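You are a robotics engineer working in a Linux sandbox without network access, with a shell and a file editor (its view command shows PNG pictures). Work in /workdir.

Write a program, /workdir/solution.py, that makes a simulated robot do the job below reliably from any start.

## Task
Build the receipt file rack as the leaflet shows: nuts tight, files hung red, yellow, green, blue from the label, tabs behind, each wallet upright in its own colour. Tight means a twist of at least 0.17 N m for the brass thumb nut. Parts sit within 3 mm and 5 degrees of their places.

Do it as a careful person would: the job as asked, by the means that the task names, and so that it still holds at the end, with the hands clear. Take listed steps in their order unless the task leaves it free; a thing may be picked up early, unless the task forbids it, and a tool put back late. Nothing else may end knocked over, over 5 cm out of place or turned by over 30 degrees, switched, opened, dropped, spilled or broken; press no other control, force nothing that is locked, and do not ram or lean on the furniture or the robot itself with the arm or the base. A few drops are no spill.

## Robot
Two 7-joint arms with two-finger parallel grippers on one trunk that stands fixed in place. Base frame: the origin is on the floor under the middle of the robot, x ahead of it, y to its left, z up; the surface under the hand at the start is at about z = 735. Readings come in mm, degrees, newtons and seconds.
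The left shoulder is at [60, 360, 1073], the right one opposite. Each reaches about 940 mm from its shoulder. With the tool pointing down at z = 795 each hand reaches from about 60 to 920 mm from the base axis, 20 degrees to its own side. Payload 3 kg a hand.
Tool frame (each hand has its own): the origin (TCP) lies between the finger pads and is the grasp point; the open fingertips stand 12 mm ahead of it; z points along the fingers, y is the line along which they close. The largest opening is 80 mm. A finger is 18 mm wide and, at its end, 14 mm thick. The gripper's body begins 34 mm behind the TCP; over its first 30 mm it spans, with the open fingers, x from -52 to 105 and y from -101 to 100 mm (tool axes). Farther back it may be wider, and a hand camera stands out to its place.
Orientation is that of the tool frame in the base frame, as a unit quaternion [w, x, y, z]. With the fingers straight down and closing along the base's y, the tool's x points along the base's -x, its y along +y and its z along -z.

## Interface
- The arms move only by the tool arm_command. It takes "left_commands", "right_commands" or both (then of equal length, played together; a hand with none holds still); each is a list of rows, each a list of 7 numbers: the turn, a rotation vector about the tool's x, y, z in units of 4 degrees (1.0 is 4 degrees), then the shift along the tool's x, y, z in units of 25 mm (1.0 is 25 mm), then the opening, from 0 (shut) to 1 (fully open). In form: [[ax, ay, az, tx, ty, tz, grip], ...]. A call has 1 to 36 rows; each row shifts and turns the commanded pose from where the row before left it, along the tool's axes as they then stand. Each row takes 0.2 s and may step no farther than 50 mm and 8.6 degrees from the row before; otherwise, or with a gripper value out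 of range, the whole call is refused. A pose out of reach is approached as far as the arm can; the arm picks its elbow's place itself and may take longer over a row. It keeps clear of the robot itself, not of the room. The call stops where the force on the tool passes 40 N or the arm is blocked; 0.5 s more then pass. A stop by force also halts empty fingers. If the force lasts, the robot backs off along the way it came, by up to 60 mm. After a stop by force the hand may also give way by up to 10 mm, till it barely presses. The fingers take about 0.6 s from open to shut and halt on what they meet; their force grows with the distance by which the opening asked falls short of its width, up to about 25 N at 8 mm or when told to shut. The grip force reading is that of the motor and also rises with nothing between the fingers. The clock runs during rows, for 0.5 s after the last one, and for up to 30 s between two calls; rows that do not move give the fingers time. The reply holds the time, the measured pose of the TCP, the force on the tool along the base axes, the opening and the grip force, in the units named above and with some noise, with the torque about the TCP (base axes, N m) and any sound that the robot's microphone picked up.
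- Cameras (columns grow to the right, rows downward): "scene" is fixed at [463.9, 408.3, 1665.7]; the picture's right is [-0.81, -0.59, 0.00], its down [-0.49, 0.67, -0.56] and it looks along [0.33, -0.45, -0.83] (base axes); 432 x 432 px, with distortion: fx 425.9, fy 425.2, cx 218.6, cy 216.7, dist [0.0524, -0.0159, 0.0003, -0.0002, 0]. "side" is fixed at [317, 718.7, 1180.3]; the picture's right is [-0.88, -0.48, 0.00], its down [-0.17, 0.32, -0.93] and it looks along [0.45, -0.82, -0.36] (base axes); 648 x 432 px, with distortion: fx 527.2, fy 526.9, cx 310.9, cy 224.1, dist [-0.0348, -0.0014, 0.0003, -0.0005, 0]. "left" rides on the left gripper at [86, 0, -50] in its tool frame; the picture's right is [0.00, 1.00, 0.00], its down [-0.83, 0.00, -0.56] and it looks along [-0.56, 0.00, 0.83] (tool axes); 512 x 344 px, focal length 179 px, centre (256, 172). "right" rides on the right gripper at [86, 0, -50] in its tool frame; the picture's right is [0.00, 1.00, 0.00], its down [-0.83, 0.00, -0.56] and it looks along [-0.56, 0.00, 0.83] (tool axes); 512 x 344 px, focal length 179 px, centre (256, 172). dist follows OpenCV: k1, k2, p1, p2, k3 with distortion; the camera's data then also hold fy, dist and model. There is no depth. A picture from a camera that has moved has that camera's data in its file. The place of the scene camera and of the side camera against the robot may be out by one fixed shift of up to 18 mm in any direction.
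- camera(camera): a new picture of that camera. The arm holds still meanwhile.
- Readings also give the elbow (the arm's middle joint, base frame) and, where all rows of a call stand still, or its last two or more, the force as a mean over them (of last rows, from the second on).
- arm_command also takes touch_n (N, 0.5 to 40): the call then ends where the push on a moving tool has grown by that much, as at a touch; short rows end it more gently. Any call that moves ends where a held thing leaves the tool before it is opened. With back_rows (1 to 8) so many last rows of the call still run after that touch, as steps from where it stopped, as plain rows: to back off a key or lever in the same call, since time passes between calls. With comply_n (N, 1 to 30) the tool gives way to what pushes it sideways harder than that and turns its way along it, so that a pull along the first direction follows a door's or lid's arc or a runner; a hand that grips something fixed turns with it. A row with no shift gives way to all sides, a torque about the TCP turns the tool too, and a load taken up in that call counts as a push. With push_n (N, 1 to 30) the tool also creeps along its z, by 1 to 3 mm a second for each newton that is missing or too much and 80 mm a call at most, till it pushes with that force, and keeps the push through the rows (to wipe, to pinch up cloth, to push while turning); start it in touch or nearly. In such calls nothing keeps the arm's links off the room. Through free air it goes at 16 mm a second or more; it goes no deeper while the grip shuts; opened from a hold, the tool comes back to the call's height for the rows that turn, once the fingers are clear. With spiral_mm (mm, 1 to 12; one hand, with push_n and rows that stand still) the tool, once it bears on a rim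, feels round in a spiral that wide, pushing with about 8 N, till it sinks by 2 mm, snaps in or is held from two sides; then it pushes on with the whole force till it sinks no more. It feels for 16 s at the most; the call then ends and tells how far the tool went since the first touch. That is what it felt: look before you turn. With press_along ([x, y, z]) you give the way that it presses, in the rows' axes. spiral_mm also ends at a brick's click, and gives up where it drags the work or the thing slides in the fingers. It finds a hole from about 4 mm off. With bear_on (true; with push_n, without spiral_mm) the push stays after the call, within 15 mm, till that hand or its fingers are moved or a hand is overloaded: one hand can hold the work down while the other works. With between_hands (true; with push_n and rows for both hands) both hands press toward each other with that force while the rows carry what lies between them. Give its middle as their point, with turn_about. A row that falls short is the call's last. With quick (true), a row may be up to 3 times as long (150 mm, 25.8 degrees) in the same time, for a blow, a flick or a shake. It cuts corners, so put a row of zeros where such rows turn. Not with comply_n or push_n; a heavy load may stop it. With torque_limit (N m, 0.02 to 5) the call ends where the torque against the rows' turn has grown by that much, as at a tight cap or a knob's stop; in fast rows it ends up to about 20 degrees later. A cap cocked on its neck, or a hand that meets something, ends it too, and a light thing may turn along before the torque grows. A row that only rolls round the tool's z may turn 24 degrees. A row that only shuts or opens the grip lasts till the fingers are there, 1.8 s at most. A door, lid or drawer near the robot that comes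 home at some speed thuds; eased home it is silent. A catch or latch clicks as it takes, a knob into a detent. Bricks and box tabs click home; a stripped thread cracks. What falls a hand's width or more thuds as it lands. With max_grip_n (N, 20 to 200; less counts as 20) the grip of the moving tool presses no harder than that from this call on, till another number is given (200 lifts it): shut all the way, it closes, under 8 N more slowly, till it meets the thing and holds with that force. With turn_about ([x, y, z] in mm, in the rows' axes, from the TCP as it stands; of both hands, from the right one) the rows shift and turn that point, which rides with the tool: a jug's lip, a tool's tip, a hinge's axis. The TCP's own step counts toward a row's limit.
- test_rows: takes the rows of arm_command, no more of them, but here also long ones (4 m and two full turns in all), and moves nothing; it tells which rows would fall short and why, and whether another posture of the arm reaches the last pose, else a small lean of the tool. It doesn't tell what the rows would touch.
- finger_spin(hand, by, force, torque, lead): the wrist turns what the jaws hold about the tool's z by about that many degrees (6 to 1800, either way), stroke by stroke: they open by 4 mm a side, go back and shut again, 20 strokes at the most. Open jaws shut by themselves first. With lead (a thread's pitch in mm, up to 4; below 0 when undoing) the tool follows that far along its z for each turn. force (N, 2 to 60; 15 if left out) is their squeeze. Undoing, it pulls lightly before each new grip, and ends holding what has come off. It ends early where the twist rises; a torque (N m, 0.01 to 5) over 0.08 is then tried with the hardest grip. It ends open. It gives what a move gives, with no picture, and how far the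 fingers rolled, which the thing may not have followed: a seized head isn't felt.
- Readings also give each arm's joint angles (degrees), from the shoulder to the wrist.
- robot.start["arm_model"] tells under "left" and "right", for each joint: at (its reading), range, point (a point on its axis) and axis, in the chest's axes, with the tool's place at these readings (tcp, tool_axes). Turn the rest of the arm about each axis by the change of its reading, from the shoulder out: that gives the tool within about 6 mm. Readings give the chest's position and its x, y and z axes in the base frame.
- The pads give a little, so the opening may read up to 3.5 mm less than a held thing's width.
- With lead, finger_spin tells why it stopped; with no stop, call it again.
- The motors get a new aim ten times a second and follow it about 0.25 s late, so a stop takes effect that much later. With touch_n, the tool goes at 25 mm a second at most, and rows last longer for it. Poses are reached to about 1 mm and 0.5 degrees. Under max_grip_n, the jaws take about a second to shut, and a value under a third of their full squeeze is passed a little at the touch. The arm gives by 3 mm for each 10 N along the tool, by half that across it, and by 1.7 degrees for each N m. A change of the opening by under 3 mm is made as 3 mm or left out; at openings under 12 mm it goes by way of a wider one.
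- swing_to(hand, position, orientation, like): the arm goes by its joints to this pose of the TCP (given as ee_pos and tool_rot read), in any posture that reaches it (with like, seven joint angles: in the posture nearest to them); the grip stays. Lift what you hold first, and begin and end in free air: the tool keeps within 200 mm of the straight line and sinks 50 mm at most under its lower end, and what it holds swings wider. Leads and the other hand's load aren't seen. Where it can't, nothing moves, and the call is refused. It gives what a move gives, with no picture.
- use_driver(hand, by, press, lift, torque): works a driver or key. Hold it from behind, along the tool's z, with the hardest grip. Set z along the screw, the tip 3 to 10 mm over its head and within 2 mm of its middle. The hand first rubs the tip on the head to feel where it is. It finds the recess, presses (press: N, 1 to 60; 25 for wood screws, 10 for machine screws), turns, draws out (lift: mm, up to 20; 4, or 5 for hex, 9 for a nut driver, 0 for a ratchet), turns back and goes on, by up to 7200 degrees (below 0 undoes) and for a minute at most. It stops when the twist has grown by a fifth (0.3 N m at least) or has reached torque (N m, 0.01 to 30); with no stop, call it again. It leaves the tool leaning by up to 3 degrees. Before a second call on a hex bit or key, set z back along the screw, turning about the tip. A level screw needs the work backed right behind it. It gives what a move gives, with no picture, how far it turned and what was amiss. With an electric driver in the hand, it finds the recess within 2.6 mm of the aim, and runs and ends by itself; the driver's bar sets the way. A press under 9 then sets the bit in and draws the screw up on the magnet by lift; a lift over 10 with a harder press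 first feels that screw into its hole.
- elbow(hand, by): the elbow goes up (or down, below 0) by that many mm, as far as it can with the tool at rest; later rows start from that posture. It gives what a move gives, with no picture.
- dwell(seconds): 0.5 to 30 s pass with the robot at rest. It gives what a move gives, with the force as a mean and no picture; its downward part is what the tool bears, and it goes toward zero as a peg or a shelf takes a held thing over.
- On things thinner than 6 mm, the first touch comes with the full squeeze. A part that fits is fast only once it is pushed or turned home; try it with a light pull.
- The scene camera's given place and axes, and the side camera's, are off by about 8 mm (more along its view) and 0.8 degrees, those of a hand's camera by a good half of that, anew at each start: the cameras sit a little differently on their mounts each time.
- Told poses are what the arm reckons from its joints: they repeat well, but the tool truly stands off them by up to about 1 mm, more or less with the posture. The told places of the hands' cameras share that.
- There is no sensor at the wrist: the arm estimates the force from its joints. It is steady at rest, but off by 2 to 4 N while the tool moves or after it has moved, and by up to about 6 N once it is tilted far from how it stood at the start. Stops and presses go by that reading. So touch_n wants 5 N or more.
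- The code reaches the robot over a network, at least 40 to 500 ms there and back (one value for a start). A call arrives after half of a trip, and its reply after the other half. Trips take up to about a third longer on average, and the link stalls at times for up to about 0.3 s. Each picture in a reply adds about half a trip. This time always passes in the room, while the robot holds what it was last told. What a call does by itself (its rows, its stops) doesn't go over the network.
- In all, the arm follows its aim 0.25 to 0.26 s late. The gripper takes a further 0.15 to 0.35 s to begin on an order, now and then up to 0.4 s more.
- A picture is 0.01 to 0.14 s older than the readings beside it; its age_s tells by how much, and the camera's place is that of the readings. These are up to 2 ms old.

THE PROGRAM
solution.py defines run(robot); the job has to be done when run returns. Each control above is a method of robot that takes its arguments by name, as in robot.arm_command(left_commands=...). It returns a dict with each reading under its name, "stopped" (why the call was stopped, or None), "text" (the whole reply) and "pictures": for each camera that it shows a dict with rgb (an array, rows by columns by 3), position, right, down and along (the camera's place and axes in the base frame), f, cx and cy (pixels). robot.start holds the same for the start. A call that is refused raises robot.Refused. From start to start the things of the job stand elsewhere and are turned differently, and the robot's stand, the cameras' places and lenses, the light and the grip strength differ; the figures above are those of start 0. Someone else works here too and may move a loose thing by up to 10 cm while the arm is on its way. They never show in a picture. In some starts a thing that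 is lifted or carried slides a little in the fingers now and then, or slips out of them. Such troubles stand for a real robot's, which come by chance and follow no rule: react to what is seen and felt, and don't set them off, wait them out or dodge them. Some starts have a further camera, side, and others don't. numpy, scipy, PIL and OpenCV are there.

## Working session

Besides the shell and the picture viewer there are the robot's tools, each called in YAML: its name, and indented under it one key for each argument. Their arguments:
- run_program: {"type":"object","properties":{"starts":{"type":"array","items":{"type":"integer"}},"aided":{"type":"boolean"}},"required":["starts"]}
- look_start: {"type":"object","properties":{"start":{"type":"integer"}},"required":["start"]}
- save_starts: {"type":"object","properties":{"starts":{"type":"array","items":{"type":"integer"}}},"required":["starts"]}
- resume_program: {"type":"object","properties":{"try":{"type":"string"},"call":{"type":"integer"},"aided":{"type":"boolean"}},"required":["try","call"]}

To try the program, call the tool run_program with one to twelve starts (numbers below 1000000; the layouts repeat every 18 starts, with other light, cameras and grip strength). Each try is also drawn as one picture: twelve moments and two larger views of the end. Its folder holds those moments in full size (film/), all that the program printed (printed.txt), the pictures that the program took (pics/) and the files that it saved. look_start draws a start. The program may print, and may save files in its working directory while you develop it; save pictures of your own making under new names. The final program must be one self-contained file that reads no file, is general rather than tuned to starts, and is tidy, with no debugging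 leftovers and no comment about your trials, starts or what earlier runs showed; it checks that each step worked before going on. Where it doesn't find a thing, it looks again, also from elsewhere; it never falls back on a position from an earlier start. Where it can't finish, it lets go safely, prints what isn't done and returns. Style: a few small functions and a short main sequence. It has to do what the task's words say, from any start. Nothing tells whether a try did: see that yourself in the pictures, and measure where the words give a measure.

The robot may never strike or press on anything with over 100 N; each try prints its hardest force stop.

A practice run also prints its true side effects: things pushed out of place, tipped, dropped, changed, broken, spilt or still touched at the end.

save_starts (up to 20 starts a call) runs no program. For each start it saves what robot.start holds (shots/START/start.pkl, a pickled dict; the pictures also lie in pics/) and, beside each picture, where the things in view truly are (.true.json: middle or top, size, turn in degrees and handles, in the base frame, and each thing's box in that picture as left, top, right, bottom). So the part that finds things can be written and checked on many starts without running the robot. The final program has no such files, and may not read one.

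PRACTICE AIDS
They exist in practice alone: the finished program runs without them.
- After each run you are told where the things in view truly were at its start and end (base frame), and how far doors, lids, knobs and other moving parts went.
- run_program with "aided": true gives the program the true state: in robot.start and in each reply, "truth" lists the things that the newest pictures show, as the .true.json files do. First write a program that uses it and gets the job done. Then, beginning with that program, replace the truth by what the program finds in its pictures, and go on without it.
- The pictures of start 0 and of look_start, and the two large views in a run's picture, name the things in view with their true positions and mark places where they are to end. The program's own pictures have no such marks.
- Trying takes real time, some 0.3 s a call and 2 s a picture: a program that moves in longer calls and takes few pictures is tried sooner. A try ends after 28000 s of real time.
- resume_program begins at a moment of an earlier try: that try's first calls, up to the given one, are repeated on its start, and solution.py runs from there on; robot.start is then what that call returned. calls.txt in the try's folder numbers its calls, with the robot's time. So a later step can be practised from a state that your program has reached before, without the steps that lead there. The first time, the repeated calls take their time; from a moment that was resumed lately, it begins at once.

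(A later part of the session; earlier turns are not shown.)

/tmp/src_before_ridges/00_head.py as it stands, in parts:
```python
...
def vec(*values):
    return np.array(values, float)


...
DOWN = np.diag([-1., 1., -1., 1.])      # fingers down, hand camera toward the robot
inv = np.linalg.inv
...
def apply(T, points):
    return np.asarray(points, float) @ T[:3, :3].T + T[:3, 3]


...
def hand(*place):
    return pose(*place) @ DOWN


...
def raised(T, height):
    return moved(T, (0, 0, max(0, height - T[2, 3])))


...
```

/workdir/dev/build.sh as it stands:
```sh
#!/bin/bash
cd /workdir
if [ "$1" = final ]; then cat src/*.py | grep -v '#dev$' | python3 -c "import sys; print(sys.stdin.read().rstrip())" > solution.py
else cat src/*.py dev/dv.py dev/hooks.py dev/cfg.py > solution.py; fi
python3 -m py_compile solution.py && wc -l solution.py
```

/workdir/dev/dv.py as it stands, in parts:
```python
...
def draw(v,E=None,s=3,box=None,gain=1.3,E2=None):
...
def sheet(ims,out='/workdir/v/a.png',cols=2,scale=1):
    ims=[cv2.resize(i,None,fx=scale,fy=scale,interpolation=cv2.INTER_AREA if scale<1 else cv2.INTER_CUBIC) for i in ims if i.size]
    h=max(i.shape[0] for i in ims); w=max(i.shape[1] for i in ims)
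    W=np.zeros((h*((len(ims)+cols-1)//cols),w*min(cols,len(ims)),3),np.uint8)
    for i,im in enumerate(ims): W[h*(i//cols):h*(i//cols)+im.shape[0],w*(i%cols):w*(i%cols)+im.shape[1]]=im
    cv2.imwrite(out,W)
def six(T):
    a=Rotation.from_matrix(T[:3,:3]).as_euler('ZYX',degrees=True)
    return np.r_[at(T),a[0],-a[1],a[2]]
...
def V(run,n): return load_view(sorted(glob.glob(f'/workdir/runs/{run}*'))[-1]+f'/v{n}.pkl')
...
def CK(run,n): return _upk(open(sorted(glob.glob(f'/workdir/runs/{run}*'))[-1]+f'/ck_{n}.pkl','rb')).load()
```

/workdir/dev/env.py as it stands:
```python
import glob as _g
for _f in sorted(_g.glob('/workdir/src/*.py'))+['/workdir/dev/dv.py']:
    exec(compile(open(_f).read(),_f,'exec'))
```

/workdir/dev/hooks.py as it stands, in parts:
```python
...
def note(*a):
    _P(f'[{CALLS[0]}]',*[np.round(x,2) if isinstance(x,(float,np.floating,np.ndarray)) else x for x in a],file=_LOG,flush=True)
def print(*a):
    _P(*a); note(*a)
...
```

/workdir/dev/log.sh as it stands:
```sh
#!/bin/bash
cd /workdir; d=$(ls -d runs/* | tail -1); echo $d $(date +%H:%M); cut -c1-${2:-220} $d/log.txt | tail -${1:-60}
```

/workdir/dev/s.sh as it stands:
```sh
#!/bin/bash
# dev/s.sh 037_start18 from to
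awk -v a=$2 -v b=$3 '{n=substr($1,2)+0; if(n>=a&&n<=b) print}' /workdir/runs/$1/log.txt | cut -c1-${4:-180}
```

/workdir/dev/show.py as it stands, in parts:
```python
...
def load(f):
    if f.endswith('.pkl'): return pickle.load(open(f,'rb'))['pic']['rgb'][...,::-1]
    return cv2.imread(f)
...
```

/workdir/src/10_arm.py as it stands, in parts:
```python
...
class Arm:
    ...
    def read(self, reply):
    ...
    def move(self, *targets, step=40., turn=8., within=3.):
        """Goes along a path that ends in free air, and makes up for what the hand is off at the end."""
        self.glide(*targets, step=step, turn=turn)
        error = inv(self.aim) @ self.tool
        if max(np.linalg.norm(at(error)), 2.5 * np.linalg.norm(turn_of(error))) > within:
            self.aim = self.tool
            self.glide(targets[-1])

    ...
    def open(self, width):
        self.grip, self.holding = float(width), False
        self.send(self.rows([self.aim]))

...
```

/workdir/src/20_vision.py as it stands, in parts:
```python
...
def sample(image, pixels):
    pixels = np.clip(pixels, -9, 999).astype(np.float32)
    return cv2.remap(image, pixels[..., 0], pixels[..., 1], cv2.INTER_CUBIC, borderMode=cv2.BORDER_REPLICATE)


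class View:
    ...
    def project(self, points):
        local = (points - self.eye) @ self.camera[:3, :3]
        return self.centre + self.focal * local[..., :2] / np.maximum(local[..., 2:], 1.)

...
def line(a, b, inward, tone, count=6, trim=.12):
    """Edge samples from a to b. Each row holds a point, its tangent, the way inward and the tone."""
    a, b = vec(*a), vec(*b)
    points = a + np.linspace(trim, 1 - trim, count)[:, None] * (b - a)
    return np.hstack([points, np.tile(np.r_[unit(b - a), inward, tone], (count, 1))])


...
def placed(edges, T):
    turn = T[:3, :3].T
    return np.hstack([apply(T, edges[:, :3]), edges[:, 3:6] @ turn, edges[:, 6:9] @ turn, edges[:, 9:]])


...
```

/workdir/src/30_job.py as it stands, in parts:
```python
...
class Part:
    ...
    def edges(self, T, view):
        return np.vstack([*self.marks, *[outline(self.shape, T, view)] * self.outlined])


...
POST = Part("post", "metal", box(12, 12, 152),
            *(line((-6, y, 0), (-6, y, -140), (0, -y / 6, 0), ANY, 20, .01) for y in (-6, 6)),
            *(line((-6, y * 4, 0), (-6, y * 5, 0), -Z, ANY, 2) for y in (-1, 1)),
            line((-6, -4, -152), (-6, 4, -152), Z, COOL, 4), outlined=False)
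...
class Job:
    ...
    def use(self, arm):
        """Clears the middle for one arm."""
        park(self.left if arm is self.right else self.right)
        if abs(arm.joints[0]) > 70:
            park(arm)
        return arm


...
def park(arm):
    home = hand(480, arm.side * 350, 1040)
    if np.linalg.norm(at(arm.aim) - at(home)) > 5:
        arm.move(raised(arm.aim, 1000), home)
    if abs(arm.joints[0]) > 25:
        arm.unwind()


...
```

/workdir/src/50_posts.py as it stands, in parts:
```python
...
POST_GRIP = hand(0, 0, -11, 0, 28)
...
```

View /workdir/v/a.png

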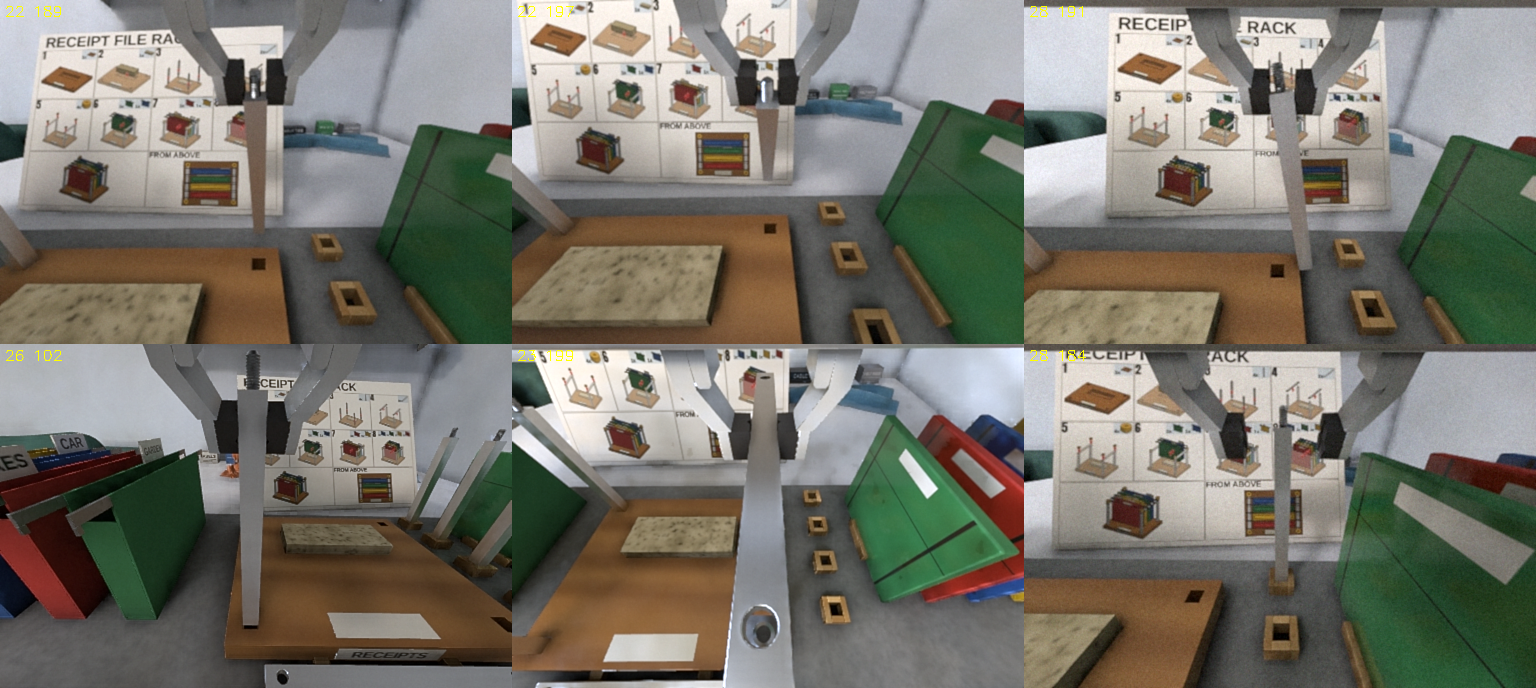

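```bash
cd /workdir; grep -n "^18[2-9] \|^19[01] " runs/037_start28/elbow.txt | cut -c1-70; grep "^17[3-9] " runs/037_start22/elbow.txt | cut -c1-70;  dev/s.sh 037_start25 340 367 | grep -v "^\[[0-9]*\]   [lr]"; dev/s.sh 037_start27 860 884| grep -v "^\[[0-9]*\]   [lr]"; python3 - <<'E'
exec(open('/workdir/dev/env.py').read())
for r in ('037_start27','037_start25'):
    for f in sorted(glob.glob(f'/workdir/runs/{r}/truth*')):
        t=pickle.load(open(f,'rb'))
        print(f,[ (o['name'],o.get('centre'),o.get('yaw'),o.get('tilt')) for o in t if 'red paper' in o['name'] or 'nut' in o['name']])
E
ls runs/037_start25/scene* runs/037_start27/scene*; grep -h "sight" runs/037*/log.txt | awk '{print}' | python3 -c "
import sys,re
for l in sys.stdin:
    v=[float(x) for x in re.findall(r'-?\d+\.\d*',l.split('[',2)[2])]
    if max(abs(v[0]),abs(v[2]),abs(v[4]))>2 or v[6]<.6: print(l.strip())
"
```

```text
153:182 r [ 851. -167.  895.    0.   28.   -0.] elbow [ 343. -287. 121
154:183 r [ 851. -167.  895.    0.   28.   -0.] elbow [ 343. -287. 121
155:185 r [ 885. -168.  885.    0.   28.   -0.] elbow [ 361. -287. 117
156:186 r [ 885. -167.  885.    0.   28.    0.] elbow [ 362. -288. 117
157:187 r [ 884. -168.  902.    0.   28.    0.] elbow [ 358. -289. 118
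158:188 r [ 885. -168.  912.    0.   28.    0.] elbow [ 356. -289. 119
159:189 r [854. -94. 912.   0.  28.  -1.] elbow [ 342. -255. 1201.] j 
160:190 r [854. -94. 912.   0.  28.  -1.] elbow [ 342. -255. 1201.] j 
173 r [ 885. -220.  885.    0.   28.    0.] elbow [ 360. -306. 1190.] 
174 r [ 885. -219.  885.    0.   28.    0.] elbow [ 360. -305. 1189.] 
175 r [ 885. -219.  885.   -0.   28.    0.] elbow [ 360. -304. 1189.] 
176 r [ 886. -219.  903.   -0.   28.    0.] elbow [ 356. -305. 1198.] 
177 r [ 886. -219.  913.   -0.   28.    0.] elbow [ 354. -305. 1203.] 
178 r [ 854. -146.  913.   -0.   28.    0.] elbow [ 339. -272. 1219.] 
179 r [ 854. -146.  913.   -0.   28.    0.] elbow [ 339. -272. 1219.] 
[344] locate nut 344 [630.05 264.55 758.    -0.25] 0.96 0.89
[347] locate nut 347 [629.88 264.86 758.    -0.33] 1.0 0.8
[352] LOST nut [670.59 171.11 960.63 -13.16  -0.24   0.07] 0.0 after 4.0 [ 40.59 -93.59 200.5 ]
[352]    TEXT heard: thud
[352] nut 2: the part slipped out of the fingers
[352]   where send:147 <- _logged:1181 <- glide:156 <- move:161 <- start_nut:919 <- set_nut:954 <- <lambda>:1099
[354] REPORT view left 354 [670. 172. 963. -13.  25.   0.]
[356] REPORT view right 356 [ 479. -350. 1040.    0.    0.   -0.]
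[361] attempt:1119 <- run:1225
[361] FAILED Trouble('too many tries')
[361]   where attempt:1119 <- run:1225
[363] REPORT view left 363 [ 670.  172. 1000.  -13.   25.    0.]
[365] REPORT view right 365 [ 479. -350. 1040.    0.    0.   -0.]
[367] == checkpoint end call 367 t 765.7
[865] LOST red wallet [ 810.44 -282.14 1041.32    0.29    0.02    0.15] 0.0 after 3.3 [ 64.8    0.33 162.03]
[865]    TEXT heard: thud
[865] red wallet: the part slipped out of the fingers
[865]   where send:147 <- _logged:1181 <- glide:156 <- take_wallet:1061 <- set_wallet:1082 <- <lambda>:1102 <- attempt:1108
[867] REPORT view left 867 [ 480.  350. 1040.    0.   -0.    0.]
[869] REPORT view right 869 [ 745. -283. 1041.    0.   35.    0.]
[878] locate red wallet 878 [ 812.07 -305.66  880.    -11.93] 0.58 0.13
[881] locate red wallet 881 [ 777.89 -287.11  880.      1.39] 0.47 0.3
[884] locate red wallet 884 [ 772.88 -312.39  880.     -2.49] 0.51 0.17
[884] red wallet: the red wallet is not in sight
[884]   where seek:530 <- find_in_row:973 <- take_wallet:1057 <- set_wallet:1082 <- <lambda>:1102 <- attempt:1108
/workdir/runs/037_start27/truth870.pkl [('red paper wallet', [810.0, -349.0, 761.0], 0.0, 90), ('brass thumb nut', [689.0, -93.0, 915.0], 9.0, 0)]
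/workdir/runs/037_start27/truth889.pkl [('red paper wallet', [810.0, -349.0, 761.0], 0.0, 90), ('brass thumb nut', [689.0, -93.0, 915.0], 9.0, 0)]
/workdir/runs/037_start25/truth336.pkl [('red paper wallet', [810.0, -283.0, 812.0], 0.0, 0), ('brass thumb nut', [630.0, 379.0, 751.0], -90.0, 0)]
/workdir/runs/037_start25/truth357.pkl [('red paper wallet', [810.0, -283.0, 812.0], 0.0, 0), ('brass thumb nut', [630.0, 379.0, 751.0], -90.0, 0)]
/workdir/runs/037_start25/truth366.pkl [('red paper wallet', [810.0, -283.0, 812.0], 0.0, 0), ('brass thumb nut', [630.0, 379.0, 751.0], -90.0, 0)]
runs/037_start25/scene336.png
runs/037_start25/scene357.png
runs/037_start25/scene366.png
runs/037_start27/scene870.png
runs/037_start27/scene889.png
[130] sight post 130 [ 0.04  0.01  3.78 -0.    0.65  0.06] 1.0
[538] sight blue file 538 [ 0.2  -1.33 -2.71 -0.19 -0.78  1.08] 0.88Traceback (most recent call last):
  File "<string>", line 4, in <module>
    v=[float(x) for x in re.findall(r'-?\d+\.\d*',l.split('[',2)[2])]
                                                  ~~~~~~~~~~~~~~^^^
IndexError: list index out of range
```

```bash
cd /workdir; grep "\] sight" runs/037*/log.txt | python3 -c "
import sys,re
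for l in sys.stdin:
    v=[float(x) for x in re.findall(r'-?\d+\.\d*',l.split('[',2)[2])]
    if max(abs(v[0]),abs(v[2]),abs(v[4]))>2 or v[6]<.6: print(l.strip()[14:].replace('/log.txt',''))
"; grep "\] sight" runs/037*/log.txt | wc -l; python3 - <<'E'
exec(open('/workdir/dev/env.py').read())
ims=[]
for r,n in (('037_start25',354),('037_start25',363),('037_start27',869),('037_start27',878)):
    im=draw(V(r,n),s=1,gain=1.4); cv2.putText(im,r[-2:]+' '+str(n),(4,16),0,.5,(0,255,255)); ims.append(im)
for f in ('037_start25/scene357.png','037_start27/scene870.png'):
    ims.append(cv2.resize(cv2.imread('/workdir/runs/'+f)[60:404],(432,344)))
sheet([ims[i] for i in (0,1,4,2,3,5)],cols=3)
E
```

```text
18:[130] sight post 130 [ 0.04  0.01  3.78 -0.    0.65  0.06] 1.0
18:[538] sight blue file 538 [ 0.2  -1.33 -2.71 -0.19 -0.78  1.08] 0.88
18:[620] sight green file 620 [-0.95 -1.74 -2.5  -0.14 -0.4   1.46] 0.76
18:[658] sight yellow file 658 [ 1.42 -1.31 -2.62 -0.15 -0.85  0.81] 0.86
20:[638] sight blue file 638 [ 1.41  0.18  2.51 -0.2  -0.58  1.09] 0.8
22:[79] sight weight 79 [ 1.41 -0.32 -4.32  0.04 -3.56 -0.38] 0.88
22:[180] sight post 180 [10.84 -1.37  3.53  0.01 -2.72 -0.57] 0.64
22:[189] sight post 189 [-1.02 -0.24  8.29  0.   10.79  0.13] 0.62
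22:[197] sight post 197 [ 3.99  0.46  8.28 -0.01 11.76  0.53] 0.39
130Traceback (most recent call last):
  File "<string>", line 4, in <module>
    v=[float(x) for x in re.findall(r'-?\d+\.\d*',l.split('[',2)[2])]
                                                  ~~~~~~~~~~~~~~^^^
IndexError: list index out of range
```

View /workdir/v/a.png

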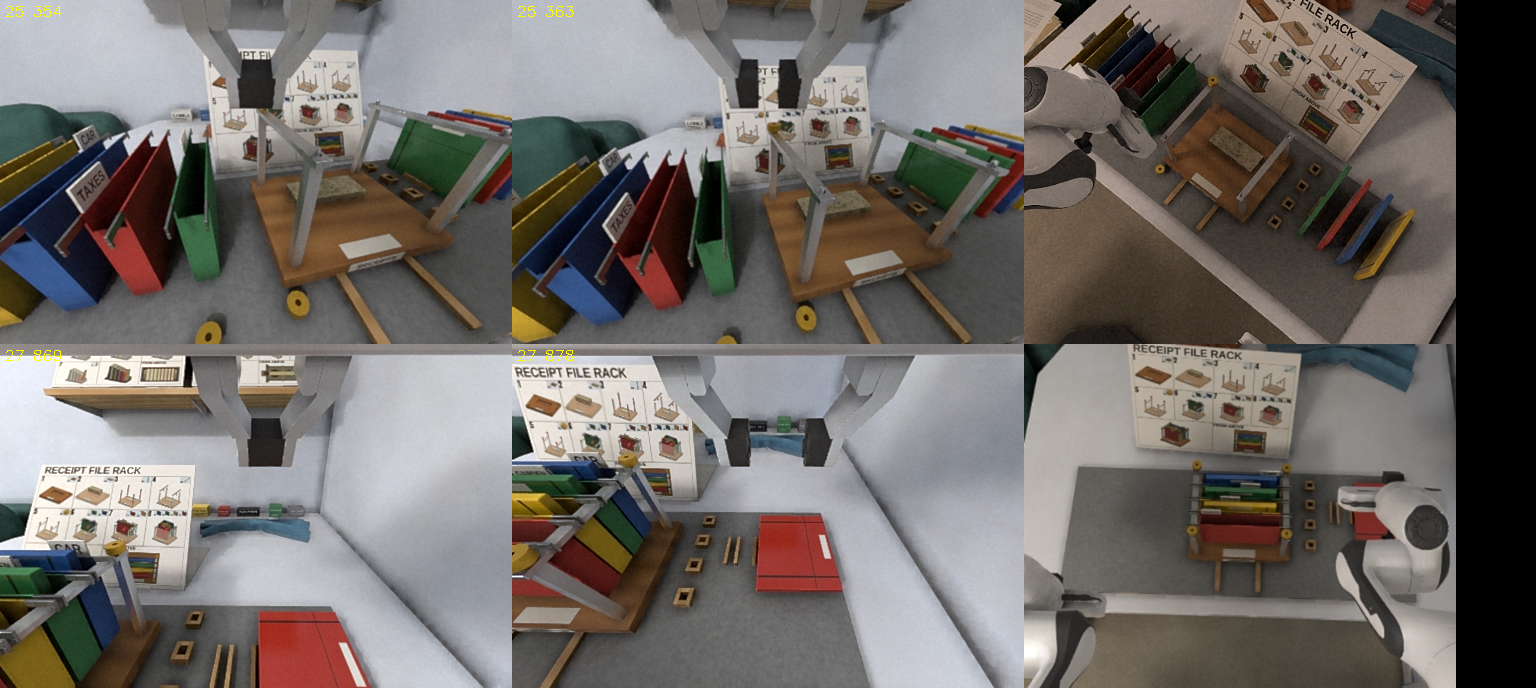

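```bash
cd /workdir; dev/s.sh 037_start20 273 290 | grep locate;  dev/s.sh 037_start30 251 268 | grep locate; python3 - <<'E'
exec(open('/workdir/dev/env.py').read())
ims=[]
for r,n in (('037_start20',270),('037_start20',275),('037_start30',249),('037_start30',253)):
    im=draw(V(r,n),s=1,gain=1.4)[60:260,130:380].copy(); cv2.putText(im,r[-2:]+' '+str(n),(4,16),0,.5,(0,255,255)); ims.append(cv2.resize(im,(375,300)))
for r,n in (('037_start26',93),('037_start18',130),('037_start22',180),('037_start28',191)):
    v=V(r,n); T=v.tool@inv(POST_GRIP); E=placed(POST.edges(T,v),T)
    im=draw(v,E,s=4,gain=1.4); u=v.project(apply(T,[(0,0,0),(0,0,-152)])); u=((vec(511,343)-u)*4).astype(int)
    a=im[max(0,u[0,1]-90):max(0,u[0,1]-90)+300,u[0,0]-93:u[0,0]+94]; b=im[u[1,1]-180:u[1,1]+120,u[1,0]-94:u[1,0]+94]
    ims.append(np.hstack([a,b]))
sheet(ims,cols=4)
E
```

```text
[286] locate nut 286 [623.27 203.28 758.     0.02] 0.97 0.73
[289] locate nut 289 [623.   203.2  758.     0.02] 0.99 0.82
[264] locate nut 264 [613.06 138.45 758.     0.04] 0.99 0.75
[267] locate nut 267 [613.13 138.56 758.     0.05] 1.0 0.77
```

View /workdir/v/a.png

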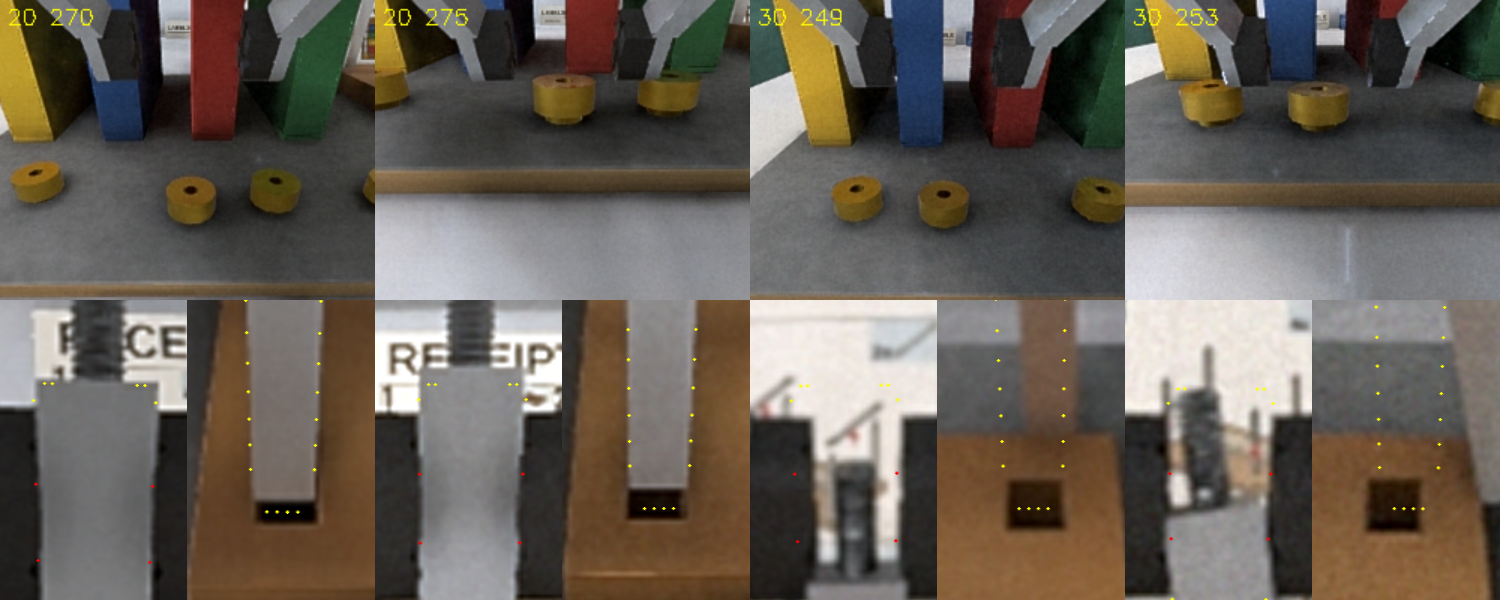

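```bash
cd /workdir
cat > dev/cfg.py <<'E'
FIRST='-'
def experiment(job):
    def show(tag,arm):
        r=job.robot.last; note(tag,six(arm.tool@DOWN).round(0),'elbow',np.round(r[arm.name+'_elbow']),'j',np.round(r[arm.name+'_joint angles']),'f',arm.force)
    for arm in (job.right,job.left):
        s=-arm.side
        job.use(arm); arm.grip=30.
        for y in (-300,-200):
          for phi,roll in ((55,90),(35,-90),(0,90),(0,-90),(20,60),(0,-55)):
            try:
                park(arm)
                T=hand(500,s*y,760,s*(phi-np.sign(roll)*90),0,s*roll)
                arm.move(hand(480,s*y,900,0,35),raised(T,900)); show(f'{arm.name} {y} {phi} {roll} high',arm)
                arm.move(T); show('    low',arm)
                arm.move(raised(T,900),hand(480,s*y,950,0,35))
            except Trouble as e:
                show(f'{arm.name} {y} {phi} {roll} FAIL {e}',arm)
                arm.aim=arm.tool; arm.move(raised(arm.aim,900)); arm.move(hand(480,s*y,950,0,35))
          if arm is job.left: break
E
dev/build.sh dev
```

```text
1248 solution.py
```

run_program:
  starts: [0]
  aided: true

```text
start 0: the program ran to its end; ended at 111 s after 35 calls; force stops 0; side effects: none; picture: runs/038_start0/film.png
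truly, at the start (base frame, mm): granite weight middle [614.0, -413.0, 759.0], turned -114.0 degrees; square post middle [720.0, -268.0, 826.0], turned -90.0 degrees; square post middle [775.0, -268.0, 826.0], turned -90.0 degrees; square post middle [830.0, -268.0, 826.0], turned -90.0 degrees; square post middle [885.0, -268.0, 826.0], turned -90.0 degrees; file rail middle [610.0, -86.0, 755.0], turned -90.0 degrees; file rail middle [657.0, -86.0, 755.0], turned -90.0 degrees; red receipt file middle [795.0, 187.0, 817.0], turned 0.0 degrees; red paper wallet middle [810.0, -383.0, 812.0], turned 0.0 degrees; yellow receipt file middle [795.0, 319.0, 817.0], turned 0.0 degrees; yellow paper wallet middle [810.0, -487.0, 812.0], turned 0.0 degrees; green receipt file middle [795.0, 121.0, 817.0], turned 0.0 degrees; green paper wallet middle [810.0, -331.0, 812.0], turned 0.0 degrees; blue receipt file middle [795.0, 253.0, 817.0], turned 0.0 degrees; blue paper wallet middle [810.0, -435.0, 812.0], turned 0.0 degrees; brass thumb nut middle [630.0, 279.0, 751.0], turned -90.0 degrees
truly, at the end (base frame, mm): granite weight middle [614.0, -413.0, 759.0], turned -114.0 degrees; square post middle [720.0, -268.0, 826.0], turned -90.0 degrees; square post middle [775.0, -268.0, 826.0], turned -90.0 degrees; square post middle [830.0, -268.0, 826.0], turned -90.0 degrees; square post middle [885.0, -268.0, 826.0], turned -90.0 degrees; file rail middle [610.0, -86.0, 755.0], turned -90.0 degrees; file rail middle [657.0, -86.0, 755.0], turned -90.0 degrees; red receipt file middle [795.0, 187.0, 817.0], turned 0.0 degrees; red paper wallet middle [810.0, -383.0, 812.0], turned 0.0 degrees; yellow receipt file middle [795.0, 319.0, 817.0], turned 0.0 degrees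; yellow paper wallet middle [810.0, -487.0, 812.0], turned 0.0 degrees; green receipt file middle [795.0, 121.0, 817.0], turned 0.0 degrees; green paper wallet middle [810.0, -331.0, 812.0], turned 0.0 degrees; blue receipt file middle [795.0, 253.0, 817.0], turned 0.0 degrees; blue paper wallet middle [810.0, -435.0, 812.0], turned 0.0 degrees; brass thumb nut middle [630.0, 279.0, 751.0], turned -90.0 degrees
FAILED Trouble('the right arm cannot reach that far')
```

```bash
cd /workdir; dev/log.sh 70 210
```

```text
runs/038_start0 00:50
[3] right -300 55 90 high [ 500. -300.  901.  -35.   -0.   90.] elbow [ 160. -575. 1297.] j [-83.  38.  61. 151.  93.  57. -84.] f [-3.5  2.6  0.9]
[4]   r 4  at [ 499.8 -301.1  875.9] err [ -0.25  -1.11 115.92] [-0.4 -0.1  0. ] f [-2.8  1.5  1.9] t [-0.37  0.17 -0.01] w 29.9 row 3 (right hand): the arm was blocked (forearm on somethin
[4]    TEXT the right forearm leant on something, up to 65 N | hardest press of base, trunk or arm so far: 65 N
[4] right -300 55 90 FAIL the right hand met something on its way [ 500. -301.  876.  -35.    0.   90.] elbow [ 178. -579. 1285.] j [-77.  40.  54. 149.  92.  58. -87.] f [-2.8  1.5  1.9]
[5]    TEXT hardest press of base, trunk or arm so far: 65 N
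[6]    TEXT hardest press of base, trunk or arm so far: 65 N
[7]    TEXT hardest press of base, trunk or arm so far: 65 N
[9]    TEXT right hand out of reach, approached as far as the arm can: row 28 (row 28: joint 2, 5 at its end (1 is at the shoulder); short by 2.0 mm and 5.0 degrees) | hardest press of base, trunk or arm so far
[9] right -300 35 -90 FAIL the right arm cannot reach that far [ 494. -299.  902.   85.   11.  -61.] elbow [-71. -72. 990.] j [ -52.  -99.  115.  161.  164.   45. -134.] f [-3.7  4.3 -0.3]
[10]    TEXT hardest press of base, trunk or arm so far: 65 N
[11]    TEXT hardest press of base, trunk or arm so far: 65 N
[12]    TEXT hardest press of base, trunk or arm so far: 65 N
[14]    TEXT right hand out of reach, approached as far as the arm can: row 27 (row 27: joint 5 at its end (1 is at the shoulder); short by 1.0 mm and 4.0 degrees) | hardest press of base, trunk or arm so far: 
[14] right -300 0 90 FAIL the right arm cannot reach that far [ 496. -301.  900.  -70.    8.   70.] elbow [ 135. -339. 1390.] j [-63.  -3.  68. 163. 164.  53. -90.] f [-2.5  1.9  0.4]
[15]    TEXT hardest press of base, trunk or arm so far: 65 N
[16]    TEXT hardest press of base, trunk or arm so far: 65 N
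[17]    TEXT hardest press of base, trunk or arm so far: 65 N
[19]    TEXT hardest press of base, trunk or arm so far: 65 N
[19] right -300 0 -90 high [ 500. -300.  900.   90.    0.  -90.] elbow [ 140. -178. 1332.] j [  87.   28.  -60.  165. -152.   78.  111.] f [-3.8  3.4 -0.5]
[20]    TEXT hardest press of base, trunk or arm so far: 65 N
[20]     low [ 500. -300.  760.   90.   -0.  -90.] elbow [ 240. -119. 1200.] j [  60.   54.  -26.  150. -139.   92.  119.] f [-4.6  3.1 -0.5]
[21]    TEXT hardest press of base, trunk or arm so far: 65 N
[22]    TEXT hardest press of base, trunk or arm so far: 65 N
[24]    TEXT hardest press of base, trunk or arm so far: 65 N
[24] right -300 20 60 high [ 500. -301.  900.  -70.    0.   60.] elbow [ 110. -237. 1371.] j [-74. -20.  85. 159. 155.  44. -58.] f [-0.9  2.6  0.4]
[25]    TEXT hardest press of base, trunk or arm so far: 65 N
[25]     low [ 501. -300.  760.  -70.   -0.   60.] elbow [ 268. -299. 1317.] j [-157.  -27.  164.  152.  164.   60.  -81.] f [-3.4  1.6  0.1]
[26]    TEXT hardest press of base, trunk or arm so far: 65 N
[27]    TEXT right hand out of reach, approached as far as the arm can: row 4 (row 4: joint 6 at its end (1 is at the shoulder); short by 3.0 mm and 2.0 degrees) | hardest press of base, trunk or arm so far: 65
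[27] right -300 0 -55 FAIL the right arm cannot reach that far [ 481. -319. 1012.   -1.   23.    1.] elbow [ 127. -381. 1392.] j [-108.    8.  121.  130.  161.  -32. -153.] f [-0.9  0.9  0.2]
[28]    TEXT hardest press of base, trunk or arm so far: 65 N
[29]    TEXT right hand out of reach, approached as far as the arm can: row 2 (row 2: joint 3 at its end (1 is at the shoulder); short by 8.0 mm and 2.0 degrees) | hardest press of base, trunk or arm so far: 65
[29] send:149 <- _logged:1181 <- glide:156 <- move:161 <- experiment:1247 <- run:1226
[29] FAILED Trouble('the right arm cannot reach that far')
[29]   where send:149 <- _logged:1181 <- glide:156 <- move:161 <- experiment:1247 <- run:1226
[30]    TEXT hardest press of base, trunk or arm so far: 65 N
[31] REPORT view left 31 [ 480.  350. 1040.    0.   -0.    0.]
[32]    TEXT hardest press of base, trunk or arm so far: 65 N
[33] REPORT view right 33 [ 479. -302.  957.   -0.   33.    0.]
[35]    TEXT hardest press of base, trunk or arm so far: 65 N
[35] == checkpoint end call 35 t 111.3
```

```bash
cd /workdir; python3 - <<'E'
exec(open('/workdir/dev/env.py').read())
def top(v,z,x0,x1,y0,y1,s=2.):
    xs=np.arange(x1,x0,-1/s); ys=np.arange(y1,y0,-1/s)
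    P=np.stack(np.meshgrid(xs,ys,indexing='ij'),-1); P=np.dstack([P,np.full(P.shape[:2],z)])
    im=np.clip(sample(v.rgb,v.project(P))[...,::-1]*1.4,0,255).astype(np.uint8).copy()
    for x in range(int(x0//50+1)*50,int(x1),50): r=int((x1-x)*s); cv2.line(im,(0,r),(14,r),(0,255,255)); cv2.putText(im,str(x),(16,r+4),0,.4,(0,255,255))
    for y in range(int(y0//50+1)*50,int(y1),50): c=int((y1-y)*s); cv2.line(im,(c,0),(c,10),(0,255,255)); cv2.putText(im,str(y),(c-14,22),0,.35,(0,255,255))
    return im
import re
ims=[top(V('037_start27',878),756,640,940,-480,-120,1.5)]
for r in ('037_start20','037_start26','037_start27'):
    n=int(re.findall(r'\[(\d+)\] locate weight',open(f'/workdir/runs/{r}/log.txt').read())[0]); v=V(r,n); print(six(v.tool))
    y=CK(r,1)['job']['kit'][1,3]
    ims.append(top(v,735,480,780,y-640,y-280,1.5))
sheet(ims,cols=4,scale=.75)
E
```

```text
[ 559.76 -416.85  999.79 -179.77    0.   -179.77]
[ 559.73 -266.95 1000.09 -179.89   -0.11 -180.  ]
[ 559.84 -315.26  999.39  180.     -0.    180.  ]
```

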